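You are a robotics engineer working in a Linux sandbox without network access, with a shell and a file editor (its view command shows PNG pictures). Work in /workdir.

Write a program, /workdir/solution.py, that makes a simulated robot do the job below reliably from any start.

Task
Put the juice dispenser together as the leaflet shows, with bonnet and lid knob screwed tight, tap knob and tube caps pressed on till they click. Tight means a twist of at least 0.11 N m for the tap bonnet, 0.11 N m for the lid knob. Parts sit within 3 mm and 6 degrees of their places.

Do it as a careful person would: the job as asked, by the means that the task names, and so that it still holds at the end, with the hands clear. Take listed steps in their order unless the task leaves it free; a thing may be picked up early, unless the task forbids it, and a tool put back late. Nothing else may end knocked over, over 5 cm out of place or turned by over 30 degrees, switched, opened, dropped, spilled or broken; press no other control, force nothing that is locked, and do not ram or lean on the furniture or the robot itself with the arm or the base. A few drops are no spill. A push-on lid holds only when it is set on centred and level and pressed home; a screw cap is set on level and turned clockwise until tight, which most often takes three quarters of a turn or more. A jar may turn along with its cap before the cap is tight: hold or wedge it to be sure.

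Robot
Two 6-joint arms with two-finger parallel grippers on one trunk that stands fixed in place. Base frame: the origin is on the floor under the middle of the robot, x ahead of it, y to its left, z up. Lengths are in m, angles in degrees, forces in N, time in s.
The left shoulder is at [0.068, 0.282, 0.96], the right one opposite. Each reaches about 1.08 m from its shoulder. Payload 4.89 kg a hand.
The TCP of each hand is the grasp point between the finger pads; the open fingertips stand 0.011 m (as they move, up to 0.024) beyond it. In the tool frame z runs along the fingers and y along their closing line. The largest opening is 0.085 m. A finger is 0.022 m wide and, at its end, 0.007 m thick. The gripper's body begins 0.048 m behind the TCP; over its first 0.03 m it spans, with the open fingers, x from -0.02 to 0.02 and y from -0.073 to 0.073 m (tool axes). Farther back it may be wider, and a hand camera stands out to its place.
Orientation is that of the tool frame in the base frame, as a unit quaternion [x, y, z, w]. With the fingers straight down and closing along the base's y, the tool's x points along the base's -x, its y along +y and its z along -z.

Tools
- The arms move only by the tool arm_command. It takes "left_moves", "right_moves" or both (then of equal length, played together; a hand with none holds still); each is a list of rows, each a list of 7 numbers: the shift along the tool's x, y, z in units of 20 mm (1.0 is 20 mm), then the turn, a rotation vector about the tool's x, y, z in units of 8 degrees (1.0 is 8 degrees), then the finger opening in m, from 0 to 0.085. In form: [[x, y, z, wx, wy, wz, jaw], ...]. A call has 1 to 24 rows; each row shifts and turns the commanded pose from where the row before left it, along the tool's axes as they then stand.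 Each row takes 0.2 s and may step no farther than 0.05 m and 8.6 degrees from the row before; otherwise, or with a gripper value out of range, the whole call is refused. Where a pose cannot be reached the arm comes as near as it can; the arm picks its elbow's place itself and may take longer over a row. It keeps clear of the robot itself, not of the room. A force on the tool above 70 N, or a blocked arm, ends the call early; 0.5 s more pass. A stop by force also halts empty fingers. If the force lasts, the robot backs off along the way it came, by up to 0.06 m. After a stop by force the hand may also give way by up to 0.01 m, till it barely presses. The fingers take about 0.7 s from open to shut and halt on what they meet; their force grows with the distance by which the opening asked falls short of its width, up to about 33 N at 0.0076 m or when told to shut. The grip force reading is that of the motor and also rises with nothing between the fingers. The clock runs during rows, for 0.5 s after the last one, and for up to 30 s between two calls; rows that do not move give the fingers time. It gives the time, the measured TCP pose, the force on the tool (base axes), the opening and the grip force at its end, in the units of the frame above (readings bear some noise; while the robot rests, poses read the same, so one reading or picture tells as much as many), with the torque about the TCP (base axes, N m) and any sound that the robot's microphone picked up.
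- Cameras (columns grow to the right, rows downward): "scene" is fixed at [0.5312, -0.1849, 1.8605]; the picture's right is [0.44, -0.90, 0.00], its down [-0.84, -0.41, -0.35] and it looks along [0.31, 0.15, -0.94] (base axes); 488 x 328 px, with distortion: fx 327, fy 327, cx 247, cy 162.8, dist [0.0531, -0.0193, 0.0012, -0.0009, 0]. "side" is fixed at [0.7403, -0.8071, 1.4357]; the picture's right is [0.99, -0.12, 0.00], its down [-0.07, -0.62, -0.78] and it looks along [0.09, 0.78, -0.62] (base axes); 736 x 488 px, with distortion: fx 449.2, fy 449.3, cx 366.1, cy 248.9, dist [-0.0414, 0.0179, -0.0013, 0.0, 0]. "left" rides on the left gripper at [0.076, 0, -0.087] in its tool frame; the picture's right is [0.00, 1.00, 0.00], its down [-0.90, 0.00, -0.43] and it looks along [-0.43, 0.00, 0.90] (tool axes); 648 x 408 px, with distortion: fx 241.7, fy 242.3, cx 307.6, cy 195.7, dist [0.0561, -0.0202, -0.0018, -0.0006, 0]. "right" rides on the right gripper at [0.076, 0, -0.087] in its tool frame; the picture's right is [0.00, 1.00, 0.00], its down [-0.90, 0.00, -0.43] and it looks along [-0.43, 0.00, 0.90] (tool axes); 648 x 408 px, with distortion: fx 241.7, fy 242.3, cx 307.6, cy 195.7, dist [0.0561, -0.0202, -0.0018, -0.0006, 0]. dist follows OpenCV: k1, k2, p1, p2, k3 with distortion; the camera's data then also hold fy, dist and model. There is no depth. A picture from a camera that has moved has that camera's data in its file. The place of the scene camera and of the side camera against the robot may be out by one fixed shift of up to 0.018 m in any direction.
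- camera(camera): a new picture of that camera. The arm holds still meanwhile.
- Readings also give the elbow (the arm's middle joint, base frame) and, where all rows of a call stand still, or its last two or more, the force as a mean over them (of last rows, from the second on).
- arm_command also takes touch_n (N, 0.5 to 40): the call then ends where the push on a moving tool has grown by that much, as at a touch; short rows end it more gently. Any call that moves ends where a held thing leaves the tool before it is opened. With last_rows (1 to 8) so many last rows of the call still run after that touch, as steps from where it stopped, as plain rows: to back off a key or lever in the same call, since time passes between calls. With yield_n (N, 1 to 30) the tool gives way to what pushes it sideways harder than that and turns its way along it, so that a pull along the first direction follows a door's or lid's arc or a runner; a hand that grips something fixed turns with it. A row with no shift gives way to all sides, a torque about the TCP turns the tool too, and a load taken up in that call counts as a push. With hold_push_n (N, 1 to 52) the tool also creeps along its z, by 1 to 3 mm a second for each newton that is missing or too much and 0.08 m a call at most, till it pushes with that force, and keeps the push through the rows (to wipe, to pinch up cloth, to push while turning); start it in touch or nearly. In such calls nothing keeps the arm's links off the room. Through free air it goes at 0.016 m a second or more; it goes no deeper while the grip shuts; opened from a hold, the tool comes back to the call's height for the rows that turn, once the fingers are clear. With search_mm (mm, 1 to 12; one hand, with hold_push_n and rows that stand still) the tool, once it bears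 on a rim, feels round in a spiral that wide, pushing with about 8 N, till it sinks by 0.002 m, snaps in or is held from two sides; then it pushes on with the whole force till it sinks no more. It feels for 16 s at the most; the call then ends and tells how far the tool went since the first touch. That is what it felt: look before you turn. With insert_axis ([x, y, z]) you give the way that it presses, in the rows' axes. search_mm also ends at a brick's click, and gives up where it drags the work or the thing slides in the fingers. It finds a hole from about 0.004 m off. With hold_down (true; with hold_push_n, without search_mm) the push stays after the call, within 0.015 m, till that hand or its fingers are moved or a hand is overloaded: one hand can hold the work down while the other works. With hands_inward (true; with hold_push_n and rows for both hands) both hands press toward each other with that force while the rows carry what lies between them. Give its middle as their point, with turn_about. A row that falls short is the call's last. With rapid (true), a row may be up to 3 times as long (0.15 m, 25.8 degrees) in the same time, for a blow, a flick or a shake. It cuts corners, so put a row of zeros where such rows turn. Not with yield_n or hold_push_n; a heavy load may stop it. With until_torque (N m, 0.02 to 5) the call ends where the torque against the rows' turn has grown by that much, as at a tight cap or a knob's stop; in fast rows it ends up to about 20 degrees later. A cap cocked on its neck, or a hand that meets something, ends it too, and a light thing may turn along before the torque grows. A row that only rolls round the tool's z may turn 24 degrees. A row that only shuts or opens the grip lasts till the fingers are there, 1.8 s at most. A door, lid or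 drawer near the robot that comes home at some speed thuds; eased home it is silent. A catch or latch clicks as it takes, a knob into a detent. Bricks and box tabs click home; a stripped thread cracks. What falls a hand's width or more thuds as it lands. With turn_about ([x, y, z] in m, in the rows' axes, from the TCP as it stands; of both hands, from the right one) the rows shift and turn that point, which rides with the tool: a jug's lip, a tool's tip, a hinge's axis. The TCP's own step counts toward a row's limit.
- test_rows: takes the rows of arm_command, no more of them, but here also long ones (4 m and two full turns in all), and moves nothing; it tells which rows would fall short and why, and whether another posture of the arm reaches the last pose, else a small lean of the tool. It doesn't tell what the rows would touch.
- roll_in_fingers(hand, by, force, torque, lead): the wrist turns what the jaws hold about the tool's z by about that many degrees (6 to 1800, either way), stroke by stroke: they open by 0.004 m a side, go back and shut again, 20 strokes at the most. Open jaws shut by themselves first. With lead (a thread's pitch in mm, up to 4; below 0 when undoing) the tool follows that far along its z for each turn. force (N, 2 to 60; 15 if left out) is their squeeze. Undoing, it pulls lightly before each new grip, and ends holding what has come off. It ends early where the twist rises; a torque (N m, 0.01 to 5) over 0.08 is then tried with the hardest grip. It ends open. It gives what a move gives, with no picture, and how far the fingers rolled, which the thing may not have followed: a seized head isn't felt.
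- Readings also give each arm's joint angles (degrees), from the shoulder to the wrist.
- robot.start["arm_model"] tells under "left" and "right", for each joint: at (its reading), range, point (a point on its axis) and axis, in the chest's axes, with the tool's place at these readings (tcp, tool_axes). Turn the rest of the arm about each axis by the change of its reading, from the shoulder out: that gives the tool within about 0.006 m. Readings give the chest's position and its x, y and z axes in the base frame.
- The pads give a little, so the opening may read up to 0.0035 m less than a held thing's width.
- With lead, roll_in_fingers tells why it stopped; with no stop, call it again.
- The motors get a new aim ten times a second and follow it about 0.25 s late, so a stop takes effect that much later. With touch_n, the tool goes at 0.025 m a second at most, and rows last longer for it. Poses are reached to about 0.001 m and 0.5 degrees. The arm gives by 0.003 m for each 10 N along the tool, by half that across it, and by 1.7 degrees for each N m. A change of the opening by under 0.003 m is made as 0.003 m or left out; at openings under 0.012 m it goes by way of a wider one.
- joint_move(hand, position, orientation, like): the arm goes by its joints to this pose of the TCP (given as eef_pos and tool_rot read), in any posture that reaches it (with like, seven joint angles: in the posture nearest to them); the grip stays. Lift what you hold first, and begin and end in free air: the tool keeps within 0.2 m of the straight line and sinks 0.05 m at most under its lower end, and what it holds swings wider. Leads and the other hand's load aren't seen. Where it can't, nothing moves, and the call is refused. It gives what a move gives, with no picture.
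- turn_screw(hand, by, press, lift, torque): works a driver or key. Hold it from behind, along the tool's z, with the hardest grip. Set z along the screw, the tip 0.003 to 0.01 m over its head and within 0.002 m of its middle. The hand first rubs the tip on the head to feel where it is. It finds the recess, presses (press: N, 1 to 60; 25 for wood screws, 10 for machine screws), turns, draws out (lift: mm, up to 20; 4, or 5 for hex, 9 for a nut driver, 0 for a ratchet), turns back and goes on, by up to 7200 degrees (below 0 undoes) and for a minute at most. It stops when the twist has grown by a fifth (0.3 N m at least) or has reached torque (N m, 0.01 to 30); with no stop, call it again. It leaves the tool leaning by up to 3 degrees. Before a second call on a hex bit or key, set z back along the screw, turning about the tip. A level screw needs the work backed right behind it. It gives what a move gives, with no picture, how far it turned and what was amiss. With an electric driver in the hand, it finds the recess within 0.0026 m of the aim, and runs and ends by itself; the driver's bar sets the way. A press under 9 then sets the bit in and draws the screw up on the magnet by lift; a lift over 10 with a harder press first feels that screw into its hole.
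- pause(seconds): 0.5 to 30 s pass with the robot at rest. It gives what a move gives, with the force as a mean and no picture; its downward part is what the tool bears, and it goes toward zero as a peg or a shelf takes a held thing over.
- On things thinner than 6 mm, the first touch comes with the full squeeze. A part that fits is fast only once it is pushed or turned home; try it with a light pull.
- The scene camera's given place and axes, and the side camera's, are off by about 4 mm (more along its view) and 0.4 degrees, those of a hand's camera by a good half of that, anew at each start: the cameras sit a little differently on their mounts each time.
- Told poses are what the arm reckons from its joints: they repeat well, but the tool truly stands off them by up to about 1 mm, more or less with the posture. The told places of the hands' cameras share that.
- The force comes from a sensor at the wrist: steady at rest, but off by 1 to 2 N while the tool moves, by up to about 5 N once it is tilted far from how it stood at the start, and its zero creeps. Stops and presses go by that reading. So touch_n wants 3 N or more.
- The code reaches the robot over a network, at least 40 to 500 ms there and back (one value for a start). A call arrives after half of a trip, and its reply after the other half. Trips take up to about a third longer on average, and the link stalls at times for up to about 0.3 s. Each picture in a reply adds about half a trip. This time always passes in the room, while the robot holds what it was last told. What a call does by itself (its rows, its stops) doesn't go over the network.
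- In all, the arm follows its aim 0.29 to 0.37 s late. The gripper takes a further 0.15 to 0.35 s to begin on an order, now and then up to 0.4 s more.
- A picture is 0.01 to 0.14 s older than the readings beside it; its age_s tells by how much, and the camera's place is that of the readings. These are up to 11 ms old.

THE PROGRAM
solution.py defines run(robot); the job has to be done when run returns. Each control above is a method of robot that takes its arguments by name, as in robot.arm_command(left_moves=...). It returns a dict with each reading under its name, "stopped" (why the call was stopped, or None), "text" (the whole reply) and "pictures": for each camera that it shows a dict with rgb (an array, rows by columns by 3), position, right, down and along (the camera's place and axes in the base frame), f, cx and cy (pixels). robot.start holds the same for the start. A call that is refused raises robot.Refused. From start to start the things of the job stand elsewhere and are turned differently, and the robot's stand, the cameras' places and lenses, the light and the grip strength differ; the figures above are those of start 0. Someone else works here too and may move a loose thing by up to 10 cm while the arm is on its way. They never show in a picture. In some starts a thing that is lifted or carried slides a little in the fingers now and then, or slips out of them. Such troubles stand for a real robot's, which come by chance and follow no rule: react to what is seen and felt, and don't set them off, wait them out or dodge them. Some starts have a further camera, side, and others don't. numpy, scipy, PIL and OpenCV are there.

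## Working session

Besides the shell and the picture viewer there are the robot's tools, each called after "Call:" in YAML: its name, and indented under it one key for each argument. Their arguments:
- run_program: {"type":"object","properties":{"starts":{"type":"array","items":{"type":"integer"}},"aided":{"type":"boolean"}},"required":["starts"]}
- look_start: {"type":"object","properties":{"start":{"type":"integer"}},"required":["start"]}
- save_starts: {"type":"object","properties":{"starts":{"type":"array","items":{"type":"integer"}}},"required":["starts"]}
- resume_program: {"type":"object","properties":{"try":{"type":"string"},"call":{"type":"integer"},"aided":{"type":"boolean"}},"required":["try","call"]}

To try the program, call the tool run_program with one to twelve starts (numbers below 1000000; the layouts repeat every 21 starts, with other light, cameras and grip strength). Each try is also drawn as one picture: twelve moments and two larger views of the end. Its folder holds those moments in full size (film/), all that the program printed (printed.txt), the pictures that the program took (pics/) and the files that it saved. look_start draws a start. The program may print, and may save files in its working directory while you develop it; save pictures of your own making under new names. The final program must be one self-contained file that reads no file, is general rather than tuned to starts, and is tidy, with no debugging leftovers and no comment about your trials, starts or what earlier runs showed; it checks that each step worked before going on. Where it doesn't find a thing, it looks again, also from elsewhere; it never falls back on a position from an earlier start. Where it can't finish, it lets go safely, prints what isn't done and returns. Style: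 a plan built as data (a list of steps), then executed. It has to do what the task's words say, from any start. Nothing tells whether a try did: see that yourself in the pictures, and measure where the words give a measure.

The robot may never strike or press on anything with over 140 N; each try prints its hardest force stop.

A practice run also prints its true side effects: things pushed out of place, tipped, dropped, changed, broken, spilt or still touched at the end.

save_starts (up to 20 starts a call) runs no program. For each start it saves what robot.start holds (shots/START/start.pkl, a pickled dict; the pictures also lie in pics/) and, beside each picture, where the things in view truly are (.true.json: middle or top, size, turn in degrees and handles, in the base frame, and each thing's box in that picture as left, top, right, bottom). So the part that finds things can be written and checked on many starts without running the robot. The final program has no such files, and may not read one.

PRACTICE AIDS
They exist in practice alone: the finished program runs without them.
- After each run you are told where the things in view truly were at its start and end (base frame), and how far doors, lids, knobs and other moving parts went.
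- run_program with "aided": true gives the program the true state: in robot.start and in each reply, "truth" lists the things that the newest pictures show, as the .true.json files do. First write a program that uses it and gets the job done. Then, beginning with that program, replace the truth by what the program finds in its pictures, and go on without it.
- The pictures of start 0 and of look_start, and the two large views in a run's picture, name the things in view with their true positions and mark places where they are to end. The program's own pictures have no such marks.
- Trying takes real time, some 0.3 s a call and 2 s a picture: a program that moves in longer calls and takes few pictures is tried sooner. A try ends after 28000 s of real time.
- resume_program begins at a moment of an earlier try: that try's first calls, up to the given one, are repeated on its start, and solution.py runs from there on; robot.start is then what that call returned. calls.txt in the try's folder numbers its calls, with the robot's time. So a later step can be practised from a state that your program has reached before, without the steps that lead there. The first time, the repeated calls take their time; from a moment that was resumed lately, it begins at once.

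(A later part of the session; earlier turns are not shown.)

```bash
cd /workdir && cat src/g_job.py
```

```text
# ---------------------------------------------------------------- the job

# Where each hand looks from: x and y in the table's frame (y toward its own side), and its turn.
SURVEY = [(-0.30, 0.42, 0), (-0.30, 0.13, 0), (-0.10, 0.12, 0), (-0.08, 0.22, -70), (-0.08, 0.40, 0), (-0.08, 0.42, 70)]
SEARCH_ORDER = ["stand", "tank", "lid", "ice tube", "pan", "grate", "infuser", "ice cap", "infuser cap", "tap knob",
                "lid knob", "bonnet", "plunger"]
# How far a part may be off where it was last seen: shifts (mm), tilts and turn.
LOOSE = (8, 8, 0.5, 0, 0, 6)
PLAY = {"stand": (8, 8, 0.5, 0, 0, 0.1), "pan": (1, 1, 0.2, 0, 0, 0.5), "tank": (0.3, 0.3, 0.2, 0, 0, 5),
        "plunger": (0.7, 0.7, 0.1, 0.5, 0.5, 0), "ice tube": (0.7, 0.7, 0.2, 1, 1, 0),
        "infuser": (0.7, 0.7, 0.2, 1, 1, 0), "lid": (1.5, 1.5, 0.3, 0, 0, 0)}
JUST_SET = (1.5, 1.5, 5, 1, 1, 1)
# Offsets at which a part is tried if it does not enter.
PECKS = [0.7 * MM * ring * heading(60 * k / max(ring, 1)) for ring in range(4) for k in range(max(6 * ring, 1))]
SNUG, TIGHT = 0.15, 0.28
HARDEST_PRESS = 50.0
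ATTEMPTS = 5


class Job:
    def __init__(self, robot):
        self.robot = robot
        self.room = Room(None)
        self.arms = [Arm(robot, name, self.room) for name in ("left", "right")]
        self.arms[0].other, self.arms[1].other = self.arms[::-1]
        self.planner = Planner(self.room, self.arms)
        self.todo = list(PLAN)
        self.surveys = 0
        self.clicked = set()

    # ---- looking

    def scene(self):
        for arm in self.arms:
            arm.park()
        return View(self.robot.camera(camera="scene")["pictures"]["scene"])

    def sweep(self, arm):
        """Views of the arm's half of the table, from a little elsewhere each time."""
        table, shots = self.room.table, []
        arm.set_jaw(OPEN)
        for x, y, yaw in SURVEY:
            at = table @ (x, y * arm.side, 0.29) + min(self.surveys, 1) * 0.05 * heading(140 * self.surveys)
            across = heading(bearing(at - arm_base(arm.side)) - 90)
            poses = [Pose(at + rise * UP, rot(lean * across) @ tool_rot(table.yaw + yaw * arm.side))
                     for rise in (0, 0.05) for lean in range(0, 50, 4)]
            usable = arm.reaches(poses, 0.015) & (arm.gaps(poses) > 0.025)
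            if usable.any() and arm.route(poses[usable.argmax()]):
                arm.travel(poses[usable.argmax()])
                shots.append((arm.picture(), arm.pose))
        if not shots:
            raise Trouble(f"the {arm.name} hand cannot look over the table")
        arm.mount = arm.mount or camera_mount([picture for picture, _ in shots], arm.pose)
        return [View(picture, tool, OPEN, arm.mount) for picture, tool in shots]

    def survey(self):
        """Looks over the whole table and finds everything that is not yet built in."""
        room, overviews = self.room, []
        if "leaflet" not in room.things:
            pictures = self.robot.start["pictures"]
            overviews = [View(pictures["scene"])] + [View(pictures[arm.name], arm.pose) for arm in self.arms]
            room.table = find_table(overviews)
            overviews.append(self.scene())
            room.table = find_table(overviews)
        views = [view for arm in self.arms for view in self.sweep(arm)]
        self.surveys += 1
        if overviews:
            room.table = find_table(views + overviews)
            room.things["leaflet"] = find_leaflet(views + overviews[-1:], room.table)
        chart = Chart(views, room.table, TABLE_HALF + 0.03)
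        loose = [name for name in SEARCH_ORDER if name not in room.hosts]
        room.things = room.without(*loose[1:])
        for name in loose:
            pose, merit = chart.find(name, room)
            if merit < 0.4:
                raise Trouble(f"the {name} is not to be seen")
            room.move(name, pose)

    def spot(self, view, name, freedom):
        """Finds a part, with all that sits on it, near where it was last seen. Tells how far off that was."""
        before, support = self.room.things[name], 0.0
        sights = self.room.sights(name, before, [view])
        swing = 0 if is_round(name) and before.tilt < 20 else freedom[5]
        if sights:
            turns = np.linspace(-swing, swing, 1 + 2 * int(1.5 * swing))
            guesses = before, best_match(before, sights, shift_grid(freedom[:3], max(0.6, freedom[0] / 10)), turns)
            pose, support = max((fit_outline(guess, sights, (*freedom[:5], swing), (1.4, 1.0, 0.8, 0.7))
                                 for guess in guesses), key=lambda fit: fit[1] - 15 * min(norm(fit[0].p - before.p), 0.003))
        if support < 0.35:
            raise Trouble(f"the {name} is not where it was")
        self.room.move(name, pose)
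        return norm(pose.p - before.p)

    def locate(self, view, name):
        """Finds a loose part, or a built-in one by way of all the parts under it."""
        if name in self.room.hosts:
            return self.locate(view, self.room.hosts[name]) + self.spot(view, name, PLAY[name])
        return self.spot(view, name, PLAY[name] if name == "stand" and "tank" in self.room.hosts else LOOSE)

    def spot_load(self, arm, view):
        """Finds the held part between the fingers. Tells how far it has slid."""
        view, down = view.from_hand(), -UP @ arm.pose.R
        pinch = Pose((0, 0, 0.012))
        sights = [(view, placed(pinch.inv() @ arm.in_hand, seen_outline(arm.load, arm.in_hand, view, {})))]
        grip = GRIPS[arm.load]
        pose = best_match(pinch, sights, np.arange(-2, grip.top - grip.tips, 0.5)[:, None] * MM * down)
        pose, support = fit_outline(pose, sights, (0.3, 0.1, 0.3, 0.3 if grip.round else 2, 2, 0.1 if grip.round else 1))
        if support < 0.3:
            raise Trouble(f"the {arm.load} does not sit right in the fingers")
        arm.in_hand = pose @ pinch.inv() @ arm.in_hand
        self.room.things[arm.load] = arm.pose @ arm.in_hand
        return (pose.p - pinch.p) @ down

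    def check_seat(self, arm, name, height=0.0):
        """Makes sure that a part sits in its seat, that much above it at the most (mm)."""
        view = arm.look()
        self.locate(view, "tank" if "tank" in self.room.hosts else "stand")
        self.spot(view, name, JUST_SET)
        off = self.planner.seat(name).inv() @ self.room.things[name]
        if norm(off.p[:2]) > 3 * MM or off.p[2] > (height + 3) * MM or off.tilt > 4:
            raise Trouble(f"the {name} does not sit in its place")

    # ---- handling

    def take(self, arm, name, grasp):
        """Looks at a part from just above and grips it."""
        grip = GRIPS[name]
        arm.set_jaw(grip.opening)
        arm.travel((self.room.things[name] @ grasp).raised(grip.standoff))
        for _ in range(3):
            if self.locate(arm.look(), name) < 0.003:
                break
            arm.line((self.room.things[name] @ grasp).raised(grip.standoff))
        else:
            raise Trouble(f"the {name} does not stay in one place")
        tool = self.room.things[name] @ grasp
        arm.line(tool.raised(grip.standoff - 0.015))
        if arm.feel(tool, 5) and arm.pose.p[2] - tool.p[2] > 0.003:
            raise Trouble(f"the fingers met something at the {name}")
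        in_hand = arm.pose.inv() @ self.room.things[name]
        arm.set_jaw(0.0)
        if not max(grip.width - 4, 1) < arm.width / MM < grip.width + 3:
            raise Trouble(f"the fingers did not get hold of the {name}")
        return in_hand.shifted((0, -(in_hand @ grasp.p)[1], 0))

    def pick(self, name, carry):
        """Takes and lifts a part, and makes sure that it sits well in the fingers."""
        arm = carry.arm
        arm.in_hand = self.take(arm, name, carry.take) @ carry.take @ carry.put.inv()
        arm.load = name
        arm.line(arm.aim.raised(0.025), 0.01)
        before = arm.in_hand
        slide = self.spot_load(arm, arm.look())
        if slide > 0.004 or (before.inv() @ arm.in_hand).tilt > 5:
            arm.feel(arm.aim.raised(-0.028), 4)
            self.let_go(arm, name)
            raise Trouble(f"the {name} slid in the fingers")

    def let_go(self, arm, name):
        arm.load = None
        arm.set_jaw(GRIPS[name].opening)
        arm.line(arm.within_reach(arm.aim, arm.aim.p[2] + GRIPS[name].standoff), 0.01)

    def put_down(self, arm, goal):
        """Sets the load on the table."""
        name = arm.load
        arm.travel((goal @ arm.in_hand.inv()).raised(0.03))
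        if not arm.feel((goal @ arm.in_hand.inv()).raised(-0.006), 4):
            raise Trouble(f"the {name} did not meet the table")
        self.let_go(arm, name)
        self.room.things[name] = goal

    def insert(self, arm):
        """Lowers the load into its seat, trying round about if it meets the rim."""
        seat = SEATS[arm.load]
        tool = self.planner.seat(arm.load) @ arm.in_hand.inv()
        arm.line(tool.raised(arm.aim.p[2] - tool.p[2]))
        if arm.feel(tool.raised((seat.entry + 4) * MM), 5):
            raise Trouble(f"the {arm.load} met something above its seat")
        for offset in PECKS:
            above = tool.shifted(offset).raised((seat.entry + 2) * MM)
            arm.line(above)
            arm.feel(tool.shifted(offset).raised((seat.loose - 6) * MM), 3)
            if (arm.pose.p - tool.p)[2] < min(seat.loose + 5, (seat.entry + seat.loose) / 2) * MM:
                return
            arm.line(above)
        raise Trouble(f"the {arm.load} does not enter its seat")

    # ---- the steps

    def position(self, step):
        """Slides the stand, if need be, to where both arms can work on it."""
        for _ in range(4):
            way, movers = self.planner.site(self.todo)
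            for name in movers:
                carry = self.planner.carry_aside(name, self.planner.holds(name, self.room.things[name]), way)
                self.pick(name, carry)
                self.put_down(carry.arm, carry.goal)
            if len(way) == 1:
                return
            takes, middle = self.planner.holds(step.part, way[0]), np.array([*SHAPES[step.part][0].at, 0]) * MM
            along = heading(bearing(way[0].inv() @ way[-1].p))
            takes = {key: (cost + 100 * abs(np.cross(grasp.pose.p - middle, along)[2]), grasp)
                     for key, (cost, grasp) in takes.items()}
            carry = self.planner.carry(takes, self.planner.holds(step.part, way[-1]), way[-1])
            if not carry:
                raise Trouble("no hand can slide the stand")
            self.take(carry.arm, step.part, carry.take)
            blocked = carry.arm.feel(carry.arm.aim.shifted((way[-1].p - self.room.things[step.part].p) * (1, 1, 0)), 25)
            self.let_go(carry.arm, step.part)
            self.room.move(step.part, way[-1])
            if blocked:
                raise Trouble("the stand does not slide")
            self.spot(carry.arm.look(), step.part, 2 * np.array(LOOSE))
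        raise Trouble("the stand does not come to its place")

    def place(self, step):
        name, seat = step.part, SEATS[step.part]
        for _ in range(4):
            carry = self.planner.next_carry(name)
            self.pick(name, carry)
            if norm(carry.goal.p - self.planner.seat(name).p) < 0.001:
                break
            self.put_down(carry.arm, carry.goal)
        else:
            raise Trouble(f"the {name} cannot be brought to its seat")
        arm, clicks = carry.arm, carry.arm.clicks
        arm.travel((carry.goal @ carry.put).raised(seat.hover * MM))
        view = arm.look()
        self.spot_load(arm, view)
        self.locate(view, seat.host)
        self.insert(arm)
        self.let_go(arm, name)
        self.check_seat(arm, name, seat.loose + 1)
        self.room.hosts[name] = seat.host
        if arm.clicks > clicks:
            self.clicked.add(name)

    def screw(self, step):
        name, grip = step.part, GRIPS[step.part]
        stroke = self.planner.stroke(name)
        if not stroke:
            raise Trouble(f"no hand can turn the {name}")
        arm, start, angle = stroke
        arm.set_jaw(grip.opening)
        arm.travel(start.turned(-angle / 2).raised(0.05))
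        self.check_seat(arm, name, SEATS[name].loose + 2)
        start = start.shifted((self.room.things[name].p - start.p) * (1, 1, 0))
        arm.line(start.raised(0.04))
        if arm.feel(start, 5):
            raise Trouble(f"the fingers met something at the {name}")
        snug = tight = False
        for _ in range(int(2000 / angle)):
            arm.line(start)
            idle = arm.torque[2]
            arm.set_jaw(0.0)
            if abs(arm.width / MM - grip.width) > 4:
                raise Trouble(f"the fingers did not get hold of the {name}")
            if snug:
                for _ in range(int(min(angle, 36) / 2)):
                    arm.send([(0, 0, 0, 0, 0, 2 / 8), STILL], hold_push_n=step.push)
                    tight = arm.torque[2] - idle > TIGHT
                    if tight:
                        break
                snug = False
            else:
                count = int(np.ceil(angle / 8))
                rows = [STILL] * 3 + [(0, 0, 0, 0, 0, angle / count / 8)] * count
                snug = bool(arm.send(rows, hold_push_n=step.push, until_torque=SNUG))
            arm.send([(0, 0, -0.015 * step.push, 0, 0, 0)])
            arm.set_jaw(grip.opening)
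            if tight:
                break
        self.let_go(arm, name)
        if not tight:
            raise Trouble(f"the {name} does not get tight")
        self.room.move(name, self.planner.seat(name))
        self.check_seat(arm, name)

    def press(self, step):
        name = step.part
        if name in self.clicked:
            return
        way = self.planner.pressing(step)
        if not way:
            raise Trouble(f"no hand can press the {name}")
        arm, tool, grasp = way
        if step.steady:
            self.take(arm.other, step.steady, grasp)
            arm.other.send([STILL] * 10, hold_push_n=20, hold_down=True, insert_axis=(-UP @ arm.other.aim.R).tolist())
            arm.other.station = arm.other.pose
        arm.set_jaw(0.0)
        arm.travel(tool.raised(0.035))
        self.check_seat(arm, name, SEATS[name].loose + 2)
        tool = tool.shifted((self.room.things[name].p - tool.p) * (1, 1, 0))
        arm.line(tool.raised(0.01))
        clicks, idle = arm.clicks, arm.force[2]
        if not arm.feel(tool.raised(-0.008), 4):
            raise Trouble(f"the fingertips did not meet the {name}")
        for _ in range(16):
            if arm.clicks > clicks or arm.force[2] - idle > HARDEST_PRESS:
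                break
            arm.send([(0, 0, 0.1, 0, 0, 0)])
        arm.send([(0, 0, -1, 0, 0, 0)])
        arm.line(tool.raised(0.035))
        if arm.clicks == clicks:
            raise Trouble(f"the {name} did not click")
        self.clicked.add(name)
        self.check_seat(arm, name)
        if step.steady:
            arm.park()
            arm.other.station = arm.other.home
            arm.other.send([(*(0.3 * UP @ arm.other.aim.R), 0, 0, 0)])
            self.let_go(arm.other, step.steady)

    def straighten(self, step):
        """Turns the tank back to the middle of the play that it has in the stand's notch."""
        name = step.part
        for _ in range(4):
            seat = self.planner.seat(name)
            holds = self.planner.holds(name, seat)
            holds = {key: (cost - 100 * (grasp.pose @ (0.076, 0, 0))[0], grasp) for key, (cost, grasp) in holds.items()}
            carry = self.planner.carry(holds, holds, seat)
            arm = carry.arm
            arm.set_jaw(GRIPS[name].opening)
            arm.travel((seat @ carry.take).raised(GRIPS[name].standoff))
            self.locate(arm.look(), name)
            turn = wrap(self.planner.seat(name).yaw - self.room.things[name].yaw)
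            if abs(turn) < 0.8:
                return
            self.take(arm, name, carry.take)
            arm.line(arm.aim.turned(turn, self.room.things[name].p), 0.001)
            self.let_go(arm, name)
            self.room.move(name, self.room.things[name].turned(turn))

    # ---- seeing it through

    def clear_hands(self):
        """Sets down what is held and takes both hands away from the work."""
        for arm in sorted(self.arms, key=lambda arm: arm.station is not arm.home):
            arm.station = arm.home
            if arm.load and arm.width < 0.001:
                arm.load = None
            if arm.load:
                grasp = min(grasps(arm.load), key=lambda g: norm(rotvec((arm.in_hand @ g.pose).R)) + norm(arm.in_hand @ g.pose.p) / MM)
                carry = self.planner.carry_aside(arm.load, {(arm, grasp.kind): (0.0, grasp)})
                arm.in_hand = arm.in_hand @ carry.take @ carry.put.inv()
                self.put_down(arm, carry.goal)
            elif arm.jaw == 0 and arm.width > 0.001:
                arm.set_jaw(min(arm.width + 0.014, OPEN))
                arm.line(arm.within_reach(arm.aim, arm.aim.p[2] + 0.04))
            arm.park()

    def work(self):
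        lost = True
        while self.todo:
            step = self.todo[0]
            for attempt in range(ATTEMPTS):
                try:
                    if lost:
                        if self.surveys:
                            self.clear_hands()
                        self.survey()
                    lost = False
                    getattr(self, step.action)(step)
                    break
                except (Trouble, self.robot.Refused) as trouble:
                    print(f"Trying to {step}: {trouble}")
                    lost = True
            else:
                return
            self.todo.pop(0)


def run(robot):
    job = Job(robot)
    job.work()
    try:
        job.clear_hands()
    except (Trouble, robot.Refused) as trouble:
        print(f"Taking the hands away: {trouble}")
    print("Not done: " + ", ".join(map(str, job.todo)) if job.todo else "The dispenser is put together.")
```

```bash
cd /workdir && cat src/a_core.py src/b_shapes.py
```

```text
"""Assembles the juice dispenser as its leaflet shows.

Lengths are in metres and angles in degrees; the shapes of the parts alone are given in millimetres.
"""
import re
from contextlib import contextmanager
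from copy import copy
from dataclasses import dataclass
from functools import cache, cached_property
from itertools import islice, product

import cv2
import numpy as np
from scipy.optimize import least_squares
from scipy.spatial.transform import Rotation

MM = 0.001
UP = np.array([0.0, 0.0, 1.0])
TABLE_Z = 0.74
TABLE_HALF = np.array([0.35, 0.665])


class Trouble(Exception):
    """A step did not go as it should."""


# ---------------------------------------------------------------- poses

def rot(vector):
    """Rotation matrix of a rotation vector in degrees."""
    return Rotation.from_rotvec(np.array(vector, float), degrees=True).as_matrix()


def rotvec(matrix):
    return Rotation.from_matrix(matrix).as_rotvec(degrees=True)


def wrap(angle, period=360.0):
    return (angle + period / 2) % period - period / 2


def bearing(vector):
    return float(np.degrees(np.arctan2(vector[1], vector[0])))


def heading(angle):
    return np.array([np.cos(np.radians(angle)), np.sin(np.radians(angle)), 0.0])


def norm(vector, axis=-1):
    return np.linalg.norm(vector, axis=axis)


class Pose:
    """A rigid transform; `@` chains it with another or applies it to points."""

    def __init__(self, p=(0.0, 0.0, 0.0), R=None):
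        self.p = np.array(p, float)
        self.R = np.eye(3) if R is None else R

    def __matmul__(self, other):
        if isinstance(other, Pose):
            return Pose(self @ other.p, self.R @ other.R)
        return np.asarray(other, float) @ self.R.T + self.p

    def inv(self):
        return Pose(-self.p @ self.R, self.R.T)

    def shifted(self, shift):
        return Pose(self.p + shift, self.R)

    def raised(self, height):
        return self.shifted(height * UP)

    def turned(self, angle, centre=None):
        """Turned about the vertical through `centre`."""
        centre = self.p if centre is None else centre
        turn = rot(angle * UP)
        return Pose(centre + turn @ (self.p - centre), turn @ self.R)

    @property
    def yaw(self):
        return bearing((self.R[0, 0] + self.R[1, 1], self.R[1, 0] - self.R[0, 1]))

    @property
    def tilt(self):
        return float(np.degrees(np.arccos(np.clip(self.R[2, 2], -1, 1))))


def upright(x, y, z, yaw=0.0):
    return Pose((x, y, z), rot(yaw * UP))


DOWN = np.diag([-1.0, 1.0, -1.0])


def tool_rot(yaw, lean=0.0):
    """Fingers down, the camera looking toward `yaw`, the fingers leaning that way by `lean`."""
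    return rot(yaw * UP) @ rot((0, -lean, 0)) @ DOWN


def tool_yaw(pose):
    return Pose(R=pose.R @ DOWN).yaw


def between(a, b, step, turn, long_way=False):
    """Poses from a (left out) to b. The turn about the vertical is kept apart, so a load stays level."""
    yaw_a, yaw_b = tool_yaw(a), tool_yaw(b)
    spin = wrap(yaw_b - yaw_a)
    if long_way:
        spin -= 360 * np.sign(spin)
    lean_a, lean_b = rot(-yaw_a * UP) @ a.R, rot(-yaw_b * UP) @ b.R
    swing = rotvec(lean_b @ lean_a.T)
    count = int(max(1, np.ceil(norm(b.p - a.p) / step), np.ceil(np.hypot(spin, norm(swing)) / turn)))
    t = np.arange(1, count + 1)[:, None] / count
    turns = rot((yaw_a + t * spin) * UP) @ rot(t * swing) @ lean_a
    return [Pose(p, R) for p, R in zip(a.p + t * (b.p - a.p), turns)]


# ---------------------------------------------------------------- the arms' build

UPPER_ARM, FOREARM, WRIST_LINK, WRIST_OFFSET, TOOL_LENGTH = 0.425, 0.392, 0.1, 0.134, 0.242
OPEN = 0.085
STILL = (0, 0, 0, 0, 0, 0)


def arm_base(side):
    return np.array([0.06, 0.42 * side, 0.96])


def posture(side, poses):
    """Inverse kinematics with the elbow up.

    Gives for each pose the reach to spare, the last two joint angles and balls (x, y, z, radius) round the links.
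    """
    p, R = np.array([q.p for q in poses]), np.array([q.R for q in poses])
    base, z = arm_base(side), R[:, :, 2]
    wrist = p - TOOL_LENGTH * z - base
    radius = np.maximum(norm(wrist[:, :2]), 0.2)
    phi = np.arctan2(wrist[:, 1], wrist[:, 0]) + side * np.arcsin(WRIST_OFFSET / radius)
    out = np.c_[np.cos(phi), np.sin(phi), 0 * phi]
    across = np.cross(UP, out)
    link = np.cross(z, across)
    bend = np.degrees(np.arctan2(norm(link), -side * (z * across).sum(1)))
    link /= np.maximum(norm(link), 1e-6)[:, None]
    roll = np.degrees(np.arctan2((np.cross(link, R[:, :, 0]) * z).sum(1), -(link * R[:, :, 0]).sum(1)))
    inner = wrist - WRIST_LINK * link
    ahead, above = (inner * out).sum(1), inner[:, 2]
    span = np.hypot(ahead, above)
    cosine = (UPPER_ARM ** 2 + span ** 2 - FOREARM ** 2) / (2 * UPPER_ARM * span)
    lift = np.arctan2(above, ahead) + np.arccos(np.clip(cosine, -1, 1))
    elbow = UPPER_ARM * (np.cos(lift)[:, None] * out + np.sin(lift)[:, None] * UP)
    fore = inner + side * 0.127 * across
    chain = [(wrist, 0.055), ((wrist + inner) / 2, 0.048), (inner, 0.055), (inner - 0.02 * link, 0.055),
             ((inner + fore) / 2, 0.048), (fore + side * 0.01 * across, 0.058), (elbow, 0.075),
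             (elbow - side * 0.13 * across, 0.075)]
    chain += [(fore + t * (elbow - fore), 0.047) for t in np.linspace(0.15, 0.85, 6)]
    balls = np.stack([np.c_[base + at, np.full(len(p), r)] for at, r in chain], 1)
    return UPPER_ARM + FOREARM - span, bend, roll, balls


def tip_reach(opening):
    """How far the fingertips stand beyond the TCP."""
    return np.sqrt(0.0575 ** 2 - (opening / 2 - 0.0057) ** 2) - 0.033


def hand_balls(opening):
    """Balls (x, y, z, radius) round the hand and its camera, in the tool frame."""
    w, tip = opening / 2 / MM, tip_reach(opening) / MM
    quarter = [(7.5, w + 3.5, tip - 4, 4), (7.5, w + 3.5, tip - 15, 4), (7.5, w + 3.5, tip - 28, 4),
               (2, w + 9, tip - 18, 6), (2, w + 10, tip - 33, 8), (8, w + 25.5, tip - 51, 7.5),
               (12, w + 7.5, tip - 44.5, 8), (8, (w + 85) / 2, (tip - 120) / 2, 8),
               (7, 60, -70, 9), (7, 60, -85, 9), (6, 40, -80, 14), (10, 18, -88, 20)]
    balls = [(a * x, b * y, z, r) for x, y, z, r in quarter for a in (-1, 1) for b in (-1, 1)]
    balls += [(0, 0, -118, 41), (0, 0, -150, 43), (0, 0, -190, 45), (81, 0, -98, 32), (52, 0, -120, 22)]
    return np.array(balls, float) * MM


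# ---------------------------------------------------------------- the parts' shapes

@dataclass
class Solid:
    """An upright cylinder, cone or box in a part's frame (mm), hollow if it has a wall."""
    z0: float
    z1: float
    r: float = 0.0
    half: tuple = (0.0, 0.0)
    at: tuple = (0.0, 0.0)
    wall: float = 0.0
    taper: float = 0.0
    edges: str = "top foot side"
    opaque: bool = True

    def radius(self, z):
        return self.r - self.taper * np.clip((self.z1 - z) / (self.z1 - self.z0), 0, 1)

    def distance(self, points):
        """Signed distance of points in the part's frame (m)."""
        q = np.abs(points[..., :2] / MM - self.at) - self.half
        flat = norm(np.maximum(q, 0)) + np.minimum(q.max(-1), 0) - self.radius(points[..., 2] / MM)
        if self.wall:
            flat = np.maximum(flat, -flat - self.wall)
        high = np.abs(points[..., 2] / MM - (self.z0 + self.z1) / 2) - (self.z1 - self.z0) / 2
        return (np.hypot(np.maximum(flat, 0), np.maximum(high, 0)) + np.minimum(np.maximum(flat, high), 0)) * MM

    def rim(self, z, inset=0.0):
        """Points with tangents along a level outline."""
        if self.r:
            count = int(np.clip(self.r * 1.2, 12, 72)) // 4 * 4
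            a = (np.arange(count) + 0.5) * 2 * np.pi / count
            out = np.c_[np.cos(a), np.sin(a)]
            flat, tangent = (self.radius(z) - inset) * out, out[:, ::-1] * (-1, 1)
        else:
            corners = np.array([(1, 1), (-1, 1), (-1, -1), (1, -1)]) * np.subtract(self.half, inset)
            sides = [(a, b, int(np.clip(length / 3, 0, 20))) for a, b, length in
                     zip(corners, np.roll(corners, -1, 0), 2 * self.half)]
            flat = np.vstack([np.linspace(a, b, n + 2)[1:-1] for a, b, n in sides])
            tangent = np.vstack([np.tile((b - a) / norm(b - a), (n, 1)) for a, b, n in sides])
        return np.c_[flat + self.at, np.full(len(flat), z), tangent, np.zeros(len(flat))]

    def flanks(self, eye):
        """Points with tangents along the upright outlines that an eye (mm) sees."""
        heights = np.linspace(self.z0, self.z1, 2 + int(np.clip((self.z1 - self.z0) / 4, 2, 10)))[1:-1]
        if not self.r:
            feet = np.array(list(product((-1, 1), repeat=2))) * self.half + self.at
            return np.array([[*foot, z, *UP] for foot in feet for z in heights])
        slope, to_eye = self.taper / (self.z1 - self.z0), eye[:2] - self.at
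        cosine = (self.r + slope * (eye[2] - self.z1)) / max(norm(to_eye), 1e-6)
        ways = [heading(bearing(to_eye) + sign * np.degrees(np.arccos(np.clip(cosine, -1, 1)))) for sign in (-1, 1)]
        points = [[*(self.at + self.radius(z) * way[:2]), z, *(UP + slope * way)] for way in ways for z in heights]
        return np.array(points)[:len(points) if abs(cosine) < 1 else 0]

    def outline(self, eye):
        makers = {"top": lambda: self.rim(self.z1), "foot": lambda: self.rim(self.z0),
                  "bore": lambda: self.rim(self.z1, self.wall), "side": lambda: self.flanks(eye / MM)}
        return np.vstack([np.zeros((0, 6))] + [makers[edge]() for edge in self.edges.split()])


# Each frame lies in the middle of the part's foot (stand and tank: on the tank's axis), x toward the front.
SHAPES = {
    "stand": [Solid(0.5, 11.5, half=(127.5, 84.3), at=(43.4, 0), edges="top foot"),
              Solid(11.5, 16.6, half=(31.4, 53.5), at=(130, 0), wall=2.5, edges="top bore"),
              Solid(11.5, 105, 57.8, edges="side"), Solid(105, 112, 81, edges=""),
              Solid(112, 126, 81, wall=5.4, edges="top bore")],
    "pan": [Solid(0, 19.8, half=(27.9, 49.9), wall=2.8, edges="top bore foot side"),
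            Solid(0, 4, half=(27, 49), edges="")],
    "grate": [Solid(12, 15.7, half=(24.3, 46), edges="top"),
              Solid(15.7, 30.8, half=(10.8, 1.2), at=(0, 44.7), edges="top side"),
              Solid(15.7, 30.8, half=(10.8, 1.2), at=(0, -44.7), edges="top side"),
              Solid(0, 12, half=(24, 1), at=(0, 45), edges=""), Solid(0, 12, half=(24, 1), at=(0, -45), edges="")],
    "tank": [Solid(0.8, 134.8, 74.9, wall=3.7, edges="top bore foot", opaque=False),
             Solid(4, 25.7, 23.6, at=(0, -34), wall=3.3, edges="top bore"),
             Solid(4, 25.7, 19.6, at=(0, 36), wall=3.3, edges="top bore"),
             Solid(11.7, 45.7, 14.9, at=(125, 0), wall=4.5, edges="top bore foot side"),
             Solid(15, 30, half=(18, 7), at=(93, 0), edges="")],
    "plunger": [Solid(0.5, 24, 10), Solid(24, 57.3, 2.9, edges="top side")],
    "bonnet": [Solid(0, 15.9, 20, wall=16.6, edges="top bore foot side")],
    "tap knob": [Solid(0, 23.3, 12.6, taper=3.9)],
    "ice tube": [Solid(0, 112, 19.9, wall=3.2, edges="top bore side")],
    "infuser": [Solid(0, 112, 15.9, wall=3.2, edges="top bore foot side")],
    "ice cap": [Solid(0, 14.4, 23.3)],
    "infuser cap": [Solid(0, 14.4, 19.3)],
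    "lid": [Solid(8, 11.5, 76.6, edges="top"), Solid(0, 8, 70, edges=""), Solid(12, 25.7, 13.9),
            Solid(25.7, 37.8, 2.7, edges="top side")],
    "lid knob": [Solid(0, 16.6, 11, edges="foot side"), Solid(16.6, 26.8, 16.8)],
    "leaflet": [Solid(-3, 0, half=(150, 212), at=(150, 0), edges="top")],
}


def distance_to(name, pose, points):
    local = pose.inv() @ points
    return np.min([solid.distance(local) for solid in SHAPES[name]], 0)


@cache
def extent(name):
    """How far the part reaches from its frame's origin."""
    return max(np.hypot(norm(np.abs(solid.at) + solid.half) + solid.r, solid.z1) for solid in SHAPES[name]) * MM


@cache
def own_balls(name):
    """Balls round a part, in its own frame."""
    balls = []
    for solid in SHAPES[name]:
        size = np.array([solid.half[0] + solid.r, solid.half[1] + solid.r, (solid.z1 - solid.z0) / 2])
        radius = np.clip(size.min(), 4, 12)
        inner = np.maximum(size - radius, 0)
        for z in np.linspace(-inner[2], inner[2], 1 + int(np.ceil(inner[2] / 12))):
            count = 1 + int(np.ceil(inner[:2].max() / 4))
            for a in np.linspace(0, 360, count, endpoint=False) if solid.r else ():
                balls.append([*(solid.at + inner[0] * heading(a)[:2]), z + solid.z0 + size[2], radius])
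            for i, j in product((-1, 0, 1), repeat=2) if not solid.r else ():
                balls.append([*(solid.at + inner[:2] * (i, j)), z + solid.z0 + size[2], radius])
    return np.unique(np.array(balls), axis=0) * MM


def balls_round(name, pose):
    return np.c_[pose @ own_balls(name)[:, :3], own_balls(name)[:, 3]]


def gap_between(name, pose, other, other_pose):
    balls = balls_round(name, pose)
    return (distance_to(other, other_pose, balls[:, :3]) - balls[:, 3]).min()
```

```bash
cd /workdir && cat src/d_motion.py src/e_grasps.py
```

```text
# ---------------------------------------------------------------- the room and the arms

class Room:
    """Where the table and the things on it are, and which parts sit on which."""

    def __init__(self, table):
        self.table = table
        self.things = {}
        self.hosts = {}

    def without(self, *names):
        return {name: pose for name, pose in self.things.items() if name not in names}

    def stack(self, name, pose):
        """A thing at that pose, with all the parts that sit on it: {name: pose}."""
        stack = {name: pose}
        for part, host in self.hosts.items():
            if host == name:
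                stack.update(self.stack(part, pose @ self.things[name].inv() @ self.things[part]))
        return stack

    def move(self, name, pose):
        self.things.update(self.stack(name, pose))

    def sights(self, name, pose, views):
        """What the views would show of that stack: (view, outline in the thing's frame) pairs."""
        stack = self.stack(name, pose)
        things = {**self.things, **stack}
        sights = [(view, np.vstack([placed(pose.inv() @ at, seen_outline(part, at, view, things))
                                    for part, at in stack.items()])) for view in views]
        return [(view, outline) for view, outline in sights if len(outline) >= 8]

    @contextmanager
    def imagined(self):
        """Whatever is changed within is undone afterwards."""
        real = self.things, self.hosts
        self.things, self.hosts = dict(self.things), dict(self.hosts)
        try:
            yield
        finally:
            self.things, self.hosts = real

    def holds(self, points, margin=0.0):
        """Whether the points lie over the table."""
        return bool((np.abs((self.table.inv() @ points)[..., :2]) < TABLE_HALF - margin).all())

    def fits(self, name, pose):
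        """Whether the part could be there: clear of the others, and not inside the tank."""
        in_tank = name not in ("stand", "tank") and "tank" in self.things and norm(self.things["tank"].p - pose.p) < 0.075
        return not in_tank and self.clearance(balls_round(name, pose), ("table", "leaflet", *self.stack(name, pose))).min() > -0.008

    def clearance(self, balls, skip=()):
        """For each ball, the gap to the nearest of table, walls and things."""
        centres, radii = balls[..., :3], balls[..., 3]
        local = self.table.inv() @ centres
        gap = np.minimum(TABLE_HALF[0] + 0.02 - local[..., 0], TABLE_HALF[1] + 0.24 + local[..., 1])
        if "table" not in skip:
            gap = np.minimum(gap, local[..., 2])
        for name, pose in self.things.items():
            if name not in skip:
                near = norm(centres - pose.p) < extent(name) + radii + 0.1
                gap[near] = np.minimum(gap[near], distance_to(name, pose, centres[near]))
        return gap - radii

    def skyline(self, *skip):
        """A height above every part, wherever it may have been moved to."""
        tops = [pose.p[2] + GRIPS[name].top * MM for name, pose in self.without("leaflet", *skip).items()]
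        return max([TABLE_Z + GRIPS["tank"].top * MM, *tops]) + 0.015


def apart(first, second):
    """Gaps between each posture of one arm and each of the other, both given as rows of balls."""
    a, b = first[:, None, -19:, None], second[None, :, None, -19:]
    return (norm(a[..., :3] - b[..., :3]) - a[..., 3] - b[..., 3]).min((2, 3))


class Arm:
    def __init__(self, robot, name, room):
        self.robot, self.name, self.room = robot, name, room
        self.side = 1 if name == "left" else -1
        self.home = self.station = Pose((0.42, 0.33 * self.side, 1.08), tool_rot(0))
        self.other = None
        self.mount = None
        self.jaw = OPEN
        self.load, self.in_hand = None, None
        self.clicks = 0
        self.read(robot.start)
        self.aim = self.pose

    def read(self, reply):
        self.stopped = reply.get("stopped")
        self.pose = Pose(reply[self.name + "_eef_pos"], Rotation.from_quat(reply[self.name + "_tool_rot"]).as_matrix())
        self.force = np.array(reply[self.name + "_contact_force"], float)
        self.torque = np.array(reply[self.name + "_torque"], float)
        self.width = reply[self.name + "_gripper_width"]
        self.clicks += bool(re.search("heard.*(snap|click)", reply.get("text", "")))
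        if self.load:
            self.room.things[self.load] = self.pose @ self.in_hand

    def send(self, rows, **options):
        """Plays rows and keeps track of the commanded pose. Tells why they were stopped, if they were."""
        moves = {self.name + "_moves": [[float(v) for v in (*row, self.jaw)] for row in rows]}
        self.read(self.robot.arm_command(**moves, **options))
        for row in rows:
            self.aim = self.aim @ Pose(0.02 * np.array(row[:3]), rot(8 * np.array(row[3:])))
        off, turn = self.pose.p - self.aim.p, rotvec(self.pose.R @ self.aim.R.T)
        share = 1.0 if self.stopped or norm(off) > 0.001 or norm(turn) > 0.6 else 0.3
        self.aim = Pose(self.aim.p + share * off, rot(share * turn) @ self.aim.R)
        return self.stopped

    def follow(self, poses, **options):
        for k in range(0, len(poses), 24):
            steps = [a.inv() @ b for a, b in zip([self.aim] + poses[k:], poses[k:k + 24])]
            if self.send([[*step.p / 0.02, *rotvec(step.R) / 8] for step in steps], **options):
                break
        return self.stopped

    def line(self, goal, step=0.02):
        if self.follow(between(self.aim, goal, step, 8)):
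            raise Trouble(f"the {self.name} arm was stopped: {self.stopped}")

    def feel(self, goal, force):
        """Goes slowly toward the goal. Tells whether it met something."""
        return bool(self.follow(between(self.aim, goal, 0.003 if force < 5 else 0.01, 8), touch_n=force))

    def set_jaw(self, opening):
        if opening != self.jaw:
            self.jaw = opening
            self.send([STILL] * 2)
            self.aim = self.pose

    def picture(self):
        self.read(self.robot.pause(seconds=0.5))
        self.aim = self.pose
        return self.robot.camera(camera=self.name)["pictures"][self.name]

    def look(self):
        return View(self.picture(), self.pose, self.width, self.mount)

    def reaches(self, poses, spare=0.008):
        reach, bend, roll, _ = posture(self.side, poses)
        return (reach > spare) & (np.abs(roll) < 170) & (bend > 20) & (bend < 160)

    def balls(self, poses, opening, loaded=False):
        """For each pose, balls round the load, the hand and the arm."""
        balls = hand_balls(opening)
        if loaded:
            balls = np.vstack([balls_round(self.load, self.in_hand), balls])
        hand = np.array([np.c_[pose @ balls[:, :3], balls[:, 3]] for pose in poses])
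        return np.concatenate([hand, posture(self.side, poses)[3]], 1)

    def ball_gaps(self, poses, opening, skip=(), loaded=False):
        balls = self.balls(poses, opening, loaded)
        to_other = apart(balls, self.other.balls([self.other.station], OPEN))[:, 0] - 0.03
        return np.c_[self.room.clearance(balls, skip), to_other]

    def gaps(self, poses):
        """For each pose, the smallest gap between the arm as it is now and anything else."""
        return self.ball_gaps(poses, max(self.jaw, self.width), (self.load,), bool(self.load)).min(1)

    def within_reach(self, pose, height):
        """The pose at that height at least, drawn toward the shoulder as far as it needs to be."""
        if pose.p[2] >= height:
            return pose
        inward = heading(bearing(arm_base(self.side) - pose.p))
        tries = [Pose((*pose.p[:2], height) + d * inward, pose.R) for d in np.arange(0, 0.3, 0.005)]
        return tries[int(np.argmax(self.reaches(tries, 0.005)))]

    def route(self, goal):
        """Legs of a free way to the goal: up, across above all parts, and down. None if there is none."""
        start = self.aim
        ends = self.gaps([start, goal]) - 0.003
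        balls = self.balls([start, goal], max(self.jaw, self.width), bool(self.load))
        hang = ([start.p[2], goal.p[2]] - (balls[..., 2] - balls[..., 3]).min(1)).max()
        heights = self.room.skyline(self.load) + hang + np.arange(0, 0.25, 0.02)
        for margin, detour, height in product((0.02, 0.005), (0, 0.2), heights):
            stops = [start, self.within_reach(start, height), self.within_reach(goal, height), goal]
            if detour:
                stops[2:2] = [stop.shifted(detour * heading(bearing(arm_base(self.side) - stop.p))) for stop in stops[1:3]]
            legs = []
            for a, b in zip(stops, stops[1:]):
                for long_way in (False, True):
                    poses = between(a, b, 0.015, 6, long_way)
                    if np.abs(np.diff(posture(self.side, [a] + poses)[2])).max() < 90:
                        break
                at = np.array([pose.p for pose in poses])
                wanted = np.min([np.full(len(at), margin), ends[0] + 0.1 * np.maximum(norm(at - start.p) - 0.1, 0),
                                 ends[1] + 0.1 * np.maximum(norm(at - goal.p) - 0.1, 0)], 0)
                if (posture(self.side, poses)[0] < 0.001).any() or (self.gaps(poses) < wanted).any():
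                    break
                legs.append((b, long_way) if a is not b else None)
            else:
                return legs
        return None

    def travel(self, goal):
        if self.other.station is self.other.home and goal is not self.home:
            self.other.park()
        legs = self.route(goal)
        if legs is None:
            raise Trouble(f"the {self.name} arm finds no free way")
        for stop, long_way in filter(None, legs[:-1]):
            if self.follow(between(self.aim, stop, 0.04, 8.3, long_way)):
                raise Trouble(f"the {self.name} arm was stopped on its way: {self.stopped}")
        if legs[-1] and self.feel(goal, 8):
            raise Trouble(f"the {self.name} arm was stopped on its way down: {self.stopped}")

    def park(self):
        if norm(self.pose.p - self.home.p) > 0.02:
            self.travel(self.home)


# ---------------------------------------------------------------- grasps

@dataclass
class Grip:
    """How a part is held (mm, in its frame)."""
    width: float
    top: float
    tips: float
    spots: tuple = ((0, 0),)
    play: float = 16.0
    lean: int = 60
    round: bool = True

    @property
    def opening(self):
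        return (self.width + self.play) * MM

    @property
    def standoff(self):
        """How far above its grasp the hand looks at the part."""
        return (self.top - self.tips + 25) * MM


def rim_spots(radius):
    return tuple(tuple(radius * heading(a)[:2]) for a in range(0, 360, 15))


GRIPS = {
    "stand": Grip(5.4, 126, 114.5, rim_spots(78.6), 20, 30, False),
    "pan": Grip(2.8, 20, 8, ((0, 48.6), (0, -48.6)), 20, 30, False),
    "grate": Grip(2.4, 31, 19, ((0, 44.6), (0, -44.6)), 16, 30, False),
    "tank": Grip(3.7, 135, 103, rim_spots(73.2), 20, 30, False),
    "plunger": Grip(6, 58, 38),
    "bonnet": Grip(40, 16, 2.5),
    "tap knob": Grip(24, 25.5, 9),
    "ice tube": Grip(40, 112, 85),
    "infuser": Grip(32, 112, 85),
    "ice cap": Grip(46.6, 14.6, 2.5),
    "infuser cap": Grip(38.6, 14.6, 2.5),
    "lid": Grip(28, 26, 14.5),
    "lid knob": Grip(33.6, 28, 10),
}


@dataclass
class Grasp:
    """A tool pose in a part's frame. Grasps of one kind differ only by the part's symmetry."""
    kind: tuple
    pose: Pose


@cache
def grasps(name):
    grip, found = GRIPS[name], []
    for spot, lean in product(grip.spots, sorted(range(-grip.lean, grip.lean + 1, 10), key=abs)):
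        yaws = range(0, 360, 15) if grip.round else (bearing(spot) + 90, bearing(spot) - 90)
        for way, yaw in enumerate(yaws):
            R = tool_rot(yaw, lean)
            sine, cosine = abs(np.sin(np.radians(lean))), np.cos(np.radians(lean))
            middle = (grip.top + grip.tips) / 2 * MM
            depth = min((middle - grip.tips * MM - 0.011 * sine) / cosine, 0.018)
            tcp = np.array([spot[0] * MM, spot[1] * MM, middle]) + (depth - tip_reach(grip.width * MM)) * R[:, 2]
            kind = (lean,) if grip.round else (lean, way) if len(grip.spots) == 2 else (lean, way, spot)
            found.append(Grasp(kind, Pose(tcp, R)))
    return found


def crowding(gaps):
    """A cost for each row of gaps round the hand."""
    lack = np.maximum(0.015 - gaps, 0) ** 2
    return 2e4 * lack.max(1) + 4e3 * lack.sum(1)


def strain(arm, tools):
    """A cost for each pose, by how near it is to the arm's limits."""
    spare, _, roll, _ = posture(arm.side, tools)
    return np.abs(roll) / 180 + 50 * np.maximum(0.03 - spare, 0)


def usable_grasps(arm, name, pose, rise):
    """The best grasp of each kind by which the arm can hold the part at that pose: {kind: (cost, grasp)}."""
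    grip, all_grasps = GRIPS[name], grasps(name)
    tools = [pose @ grasp.pose for grasp in all_grasps]
    hand = hand_balls(grip.width * MM)
    over_table = [((tool @ hand[:, :3])[:, 2] - hand[:, 3]).min() > TABLE_Z + 0.001 for tool in tools]
    keep = np.flatnonzero(arm.reaches(tools) & arm.reaches([tool.raised(rise) for tool in tools]) & over_table)
    best = {}
    if len(keep):
        tools = [tools[k] for k in keep]
        gaps = np.min([arm.ball_gaps([tool.raised(height) for tool in tools], opening, (name, "table"))
                       for height, opening in [(0, grip.width * MM), *product((0, 0.025, 0.06), [grip.opening])]], 0)
        for k, tool, cost, gap in zip(keep, tools, crowding(gaps) + strain(arm, tools), gaps.min(1)):
            grasp = all_grasps[k]
            cost += (180 - tool.tilt) / 8
            if gap > 0.001 and cost < best.get(grasp.kind, (np.inf,))[0]:
                best[grasp.kind] = (cost, grasp)
    return best
```

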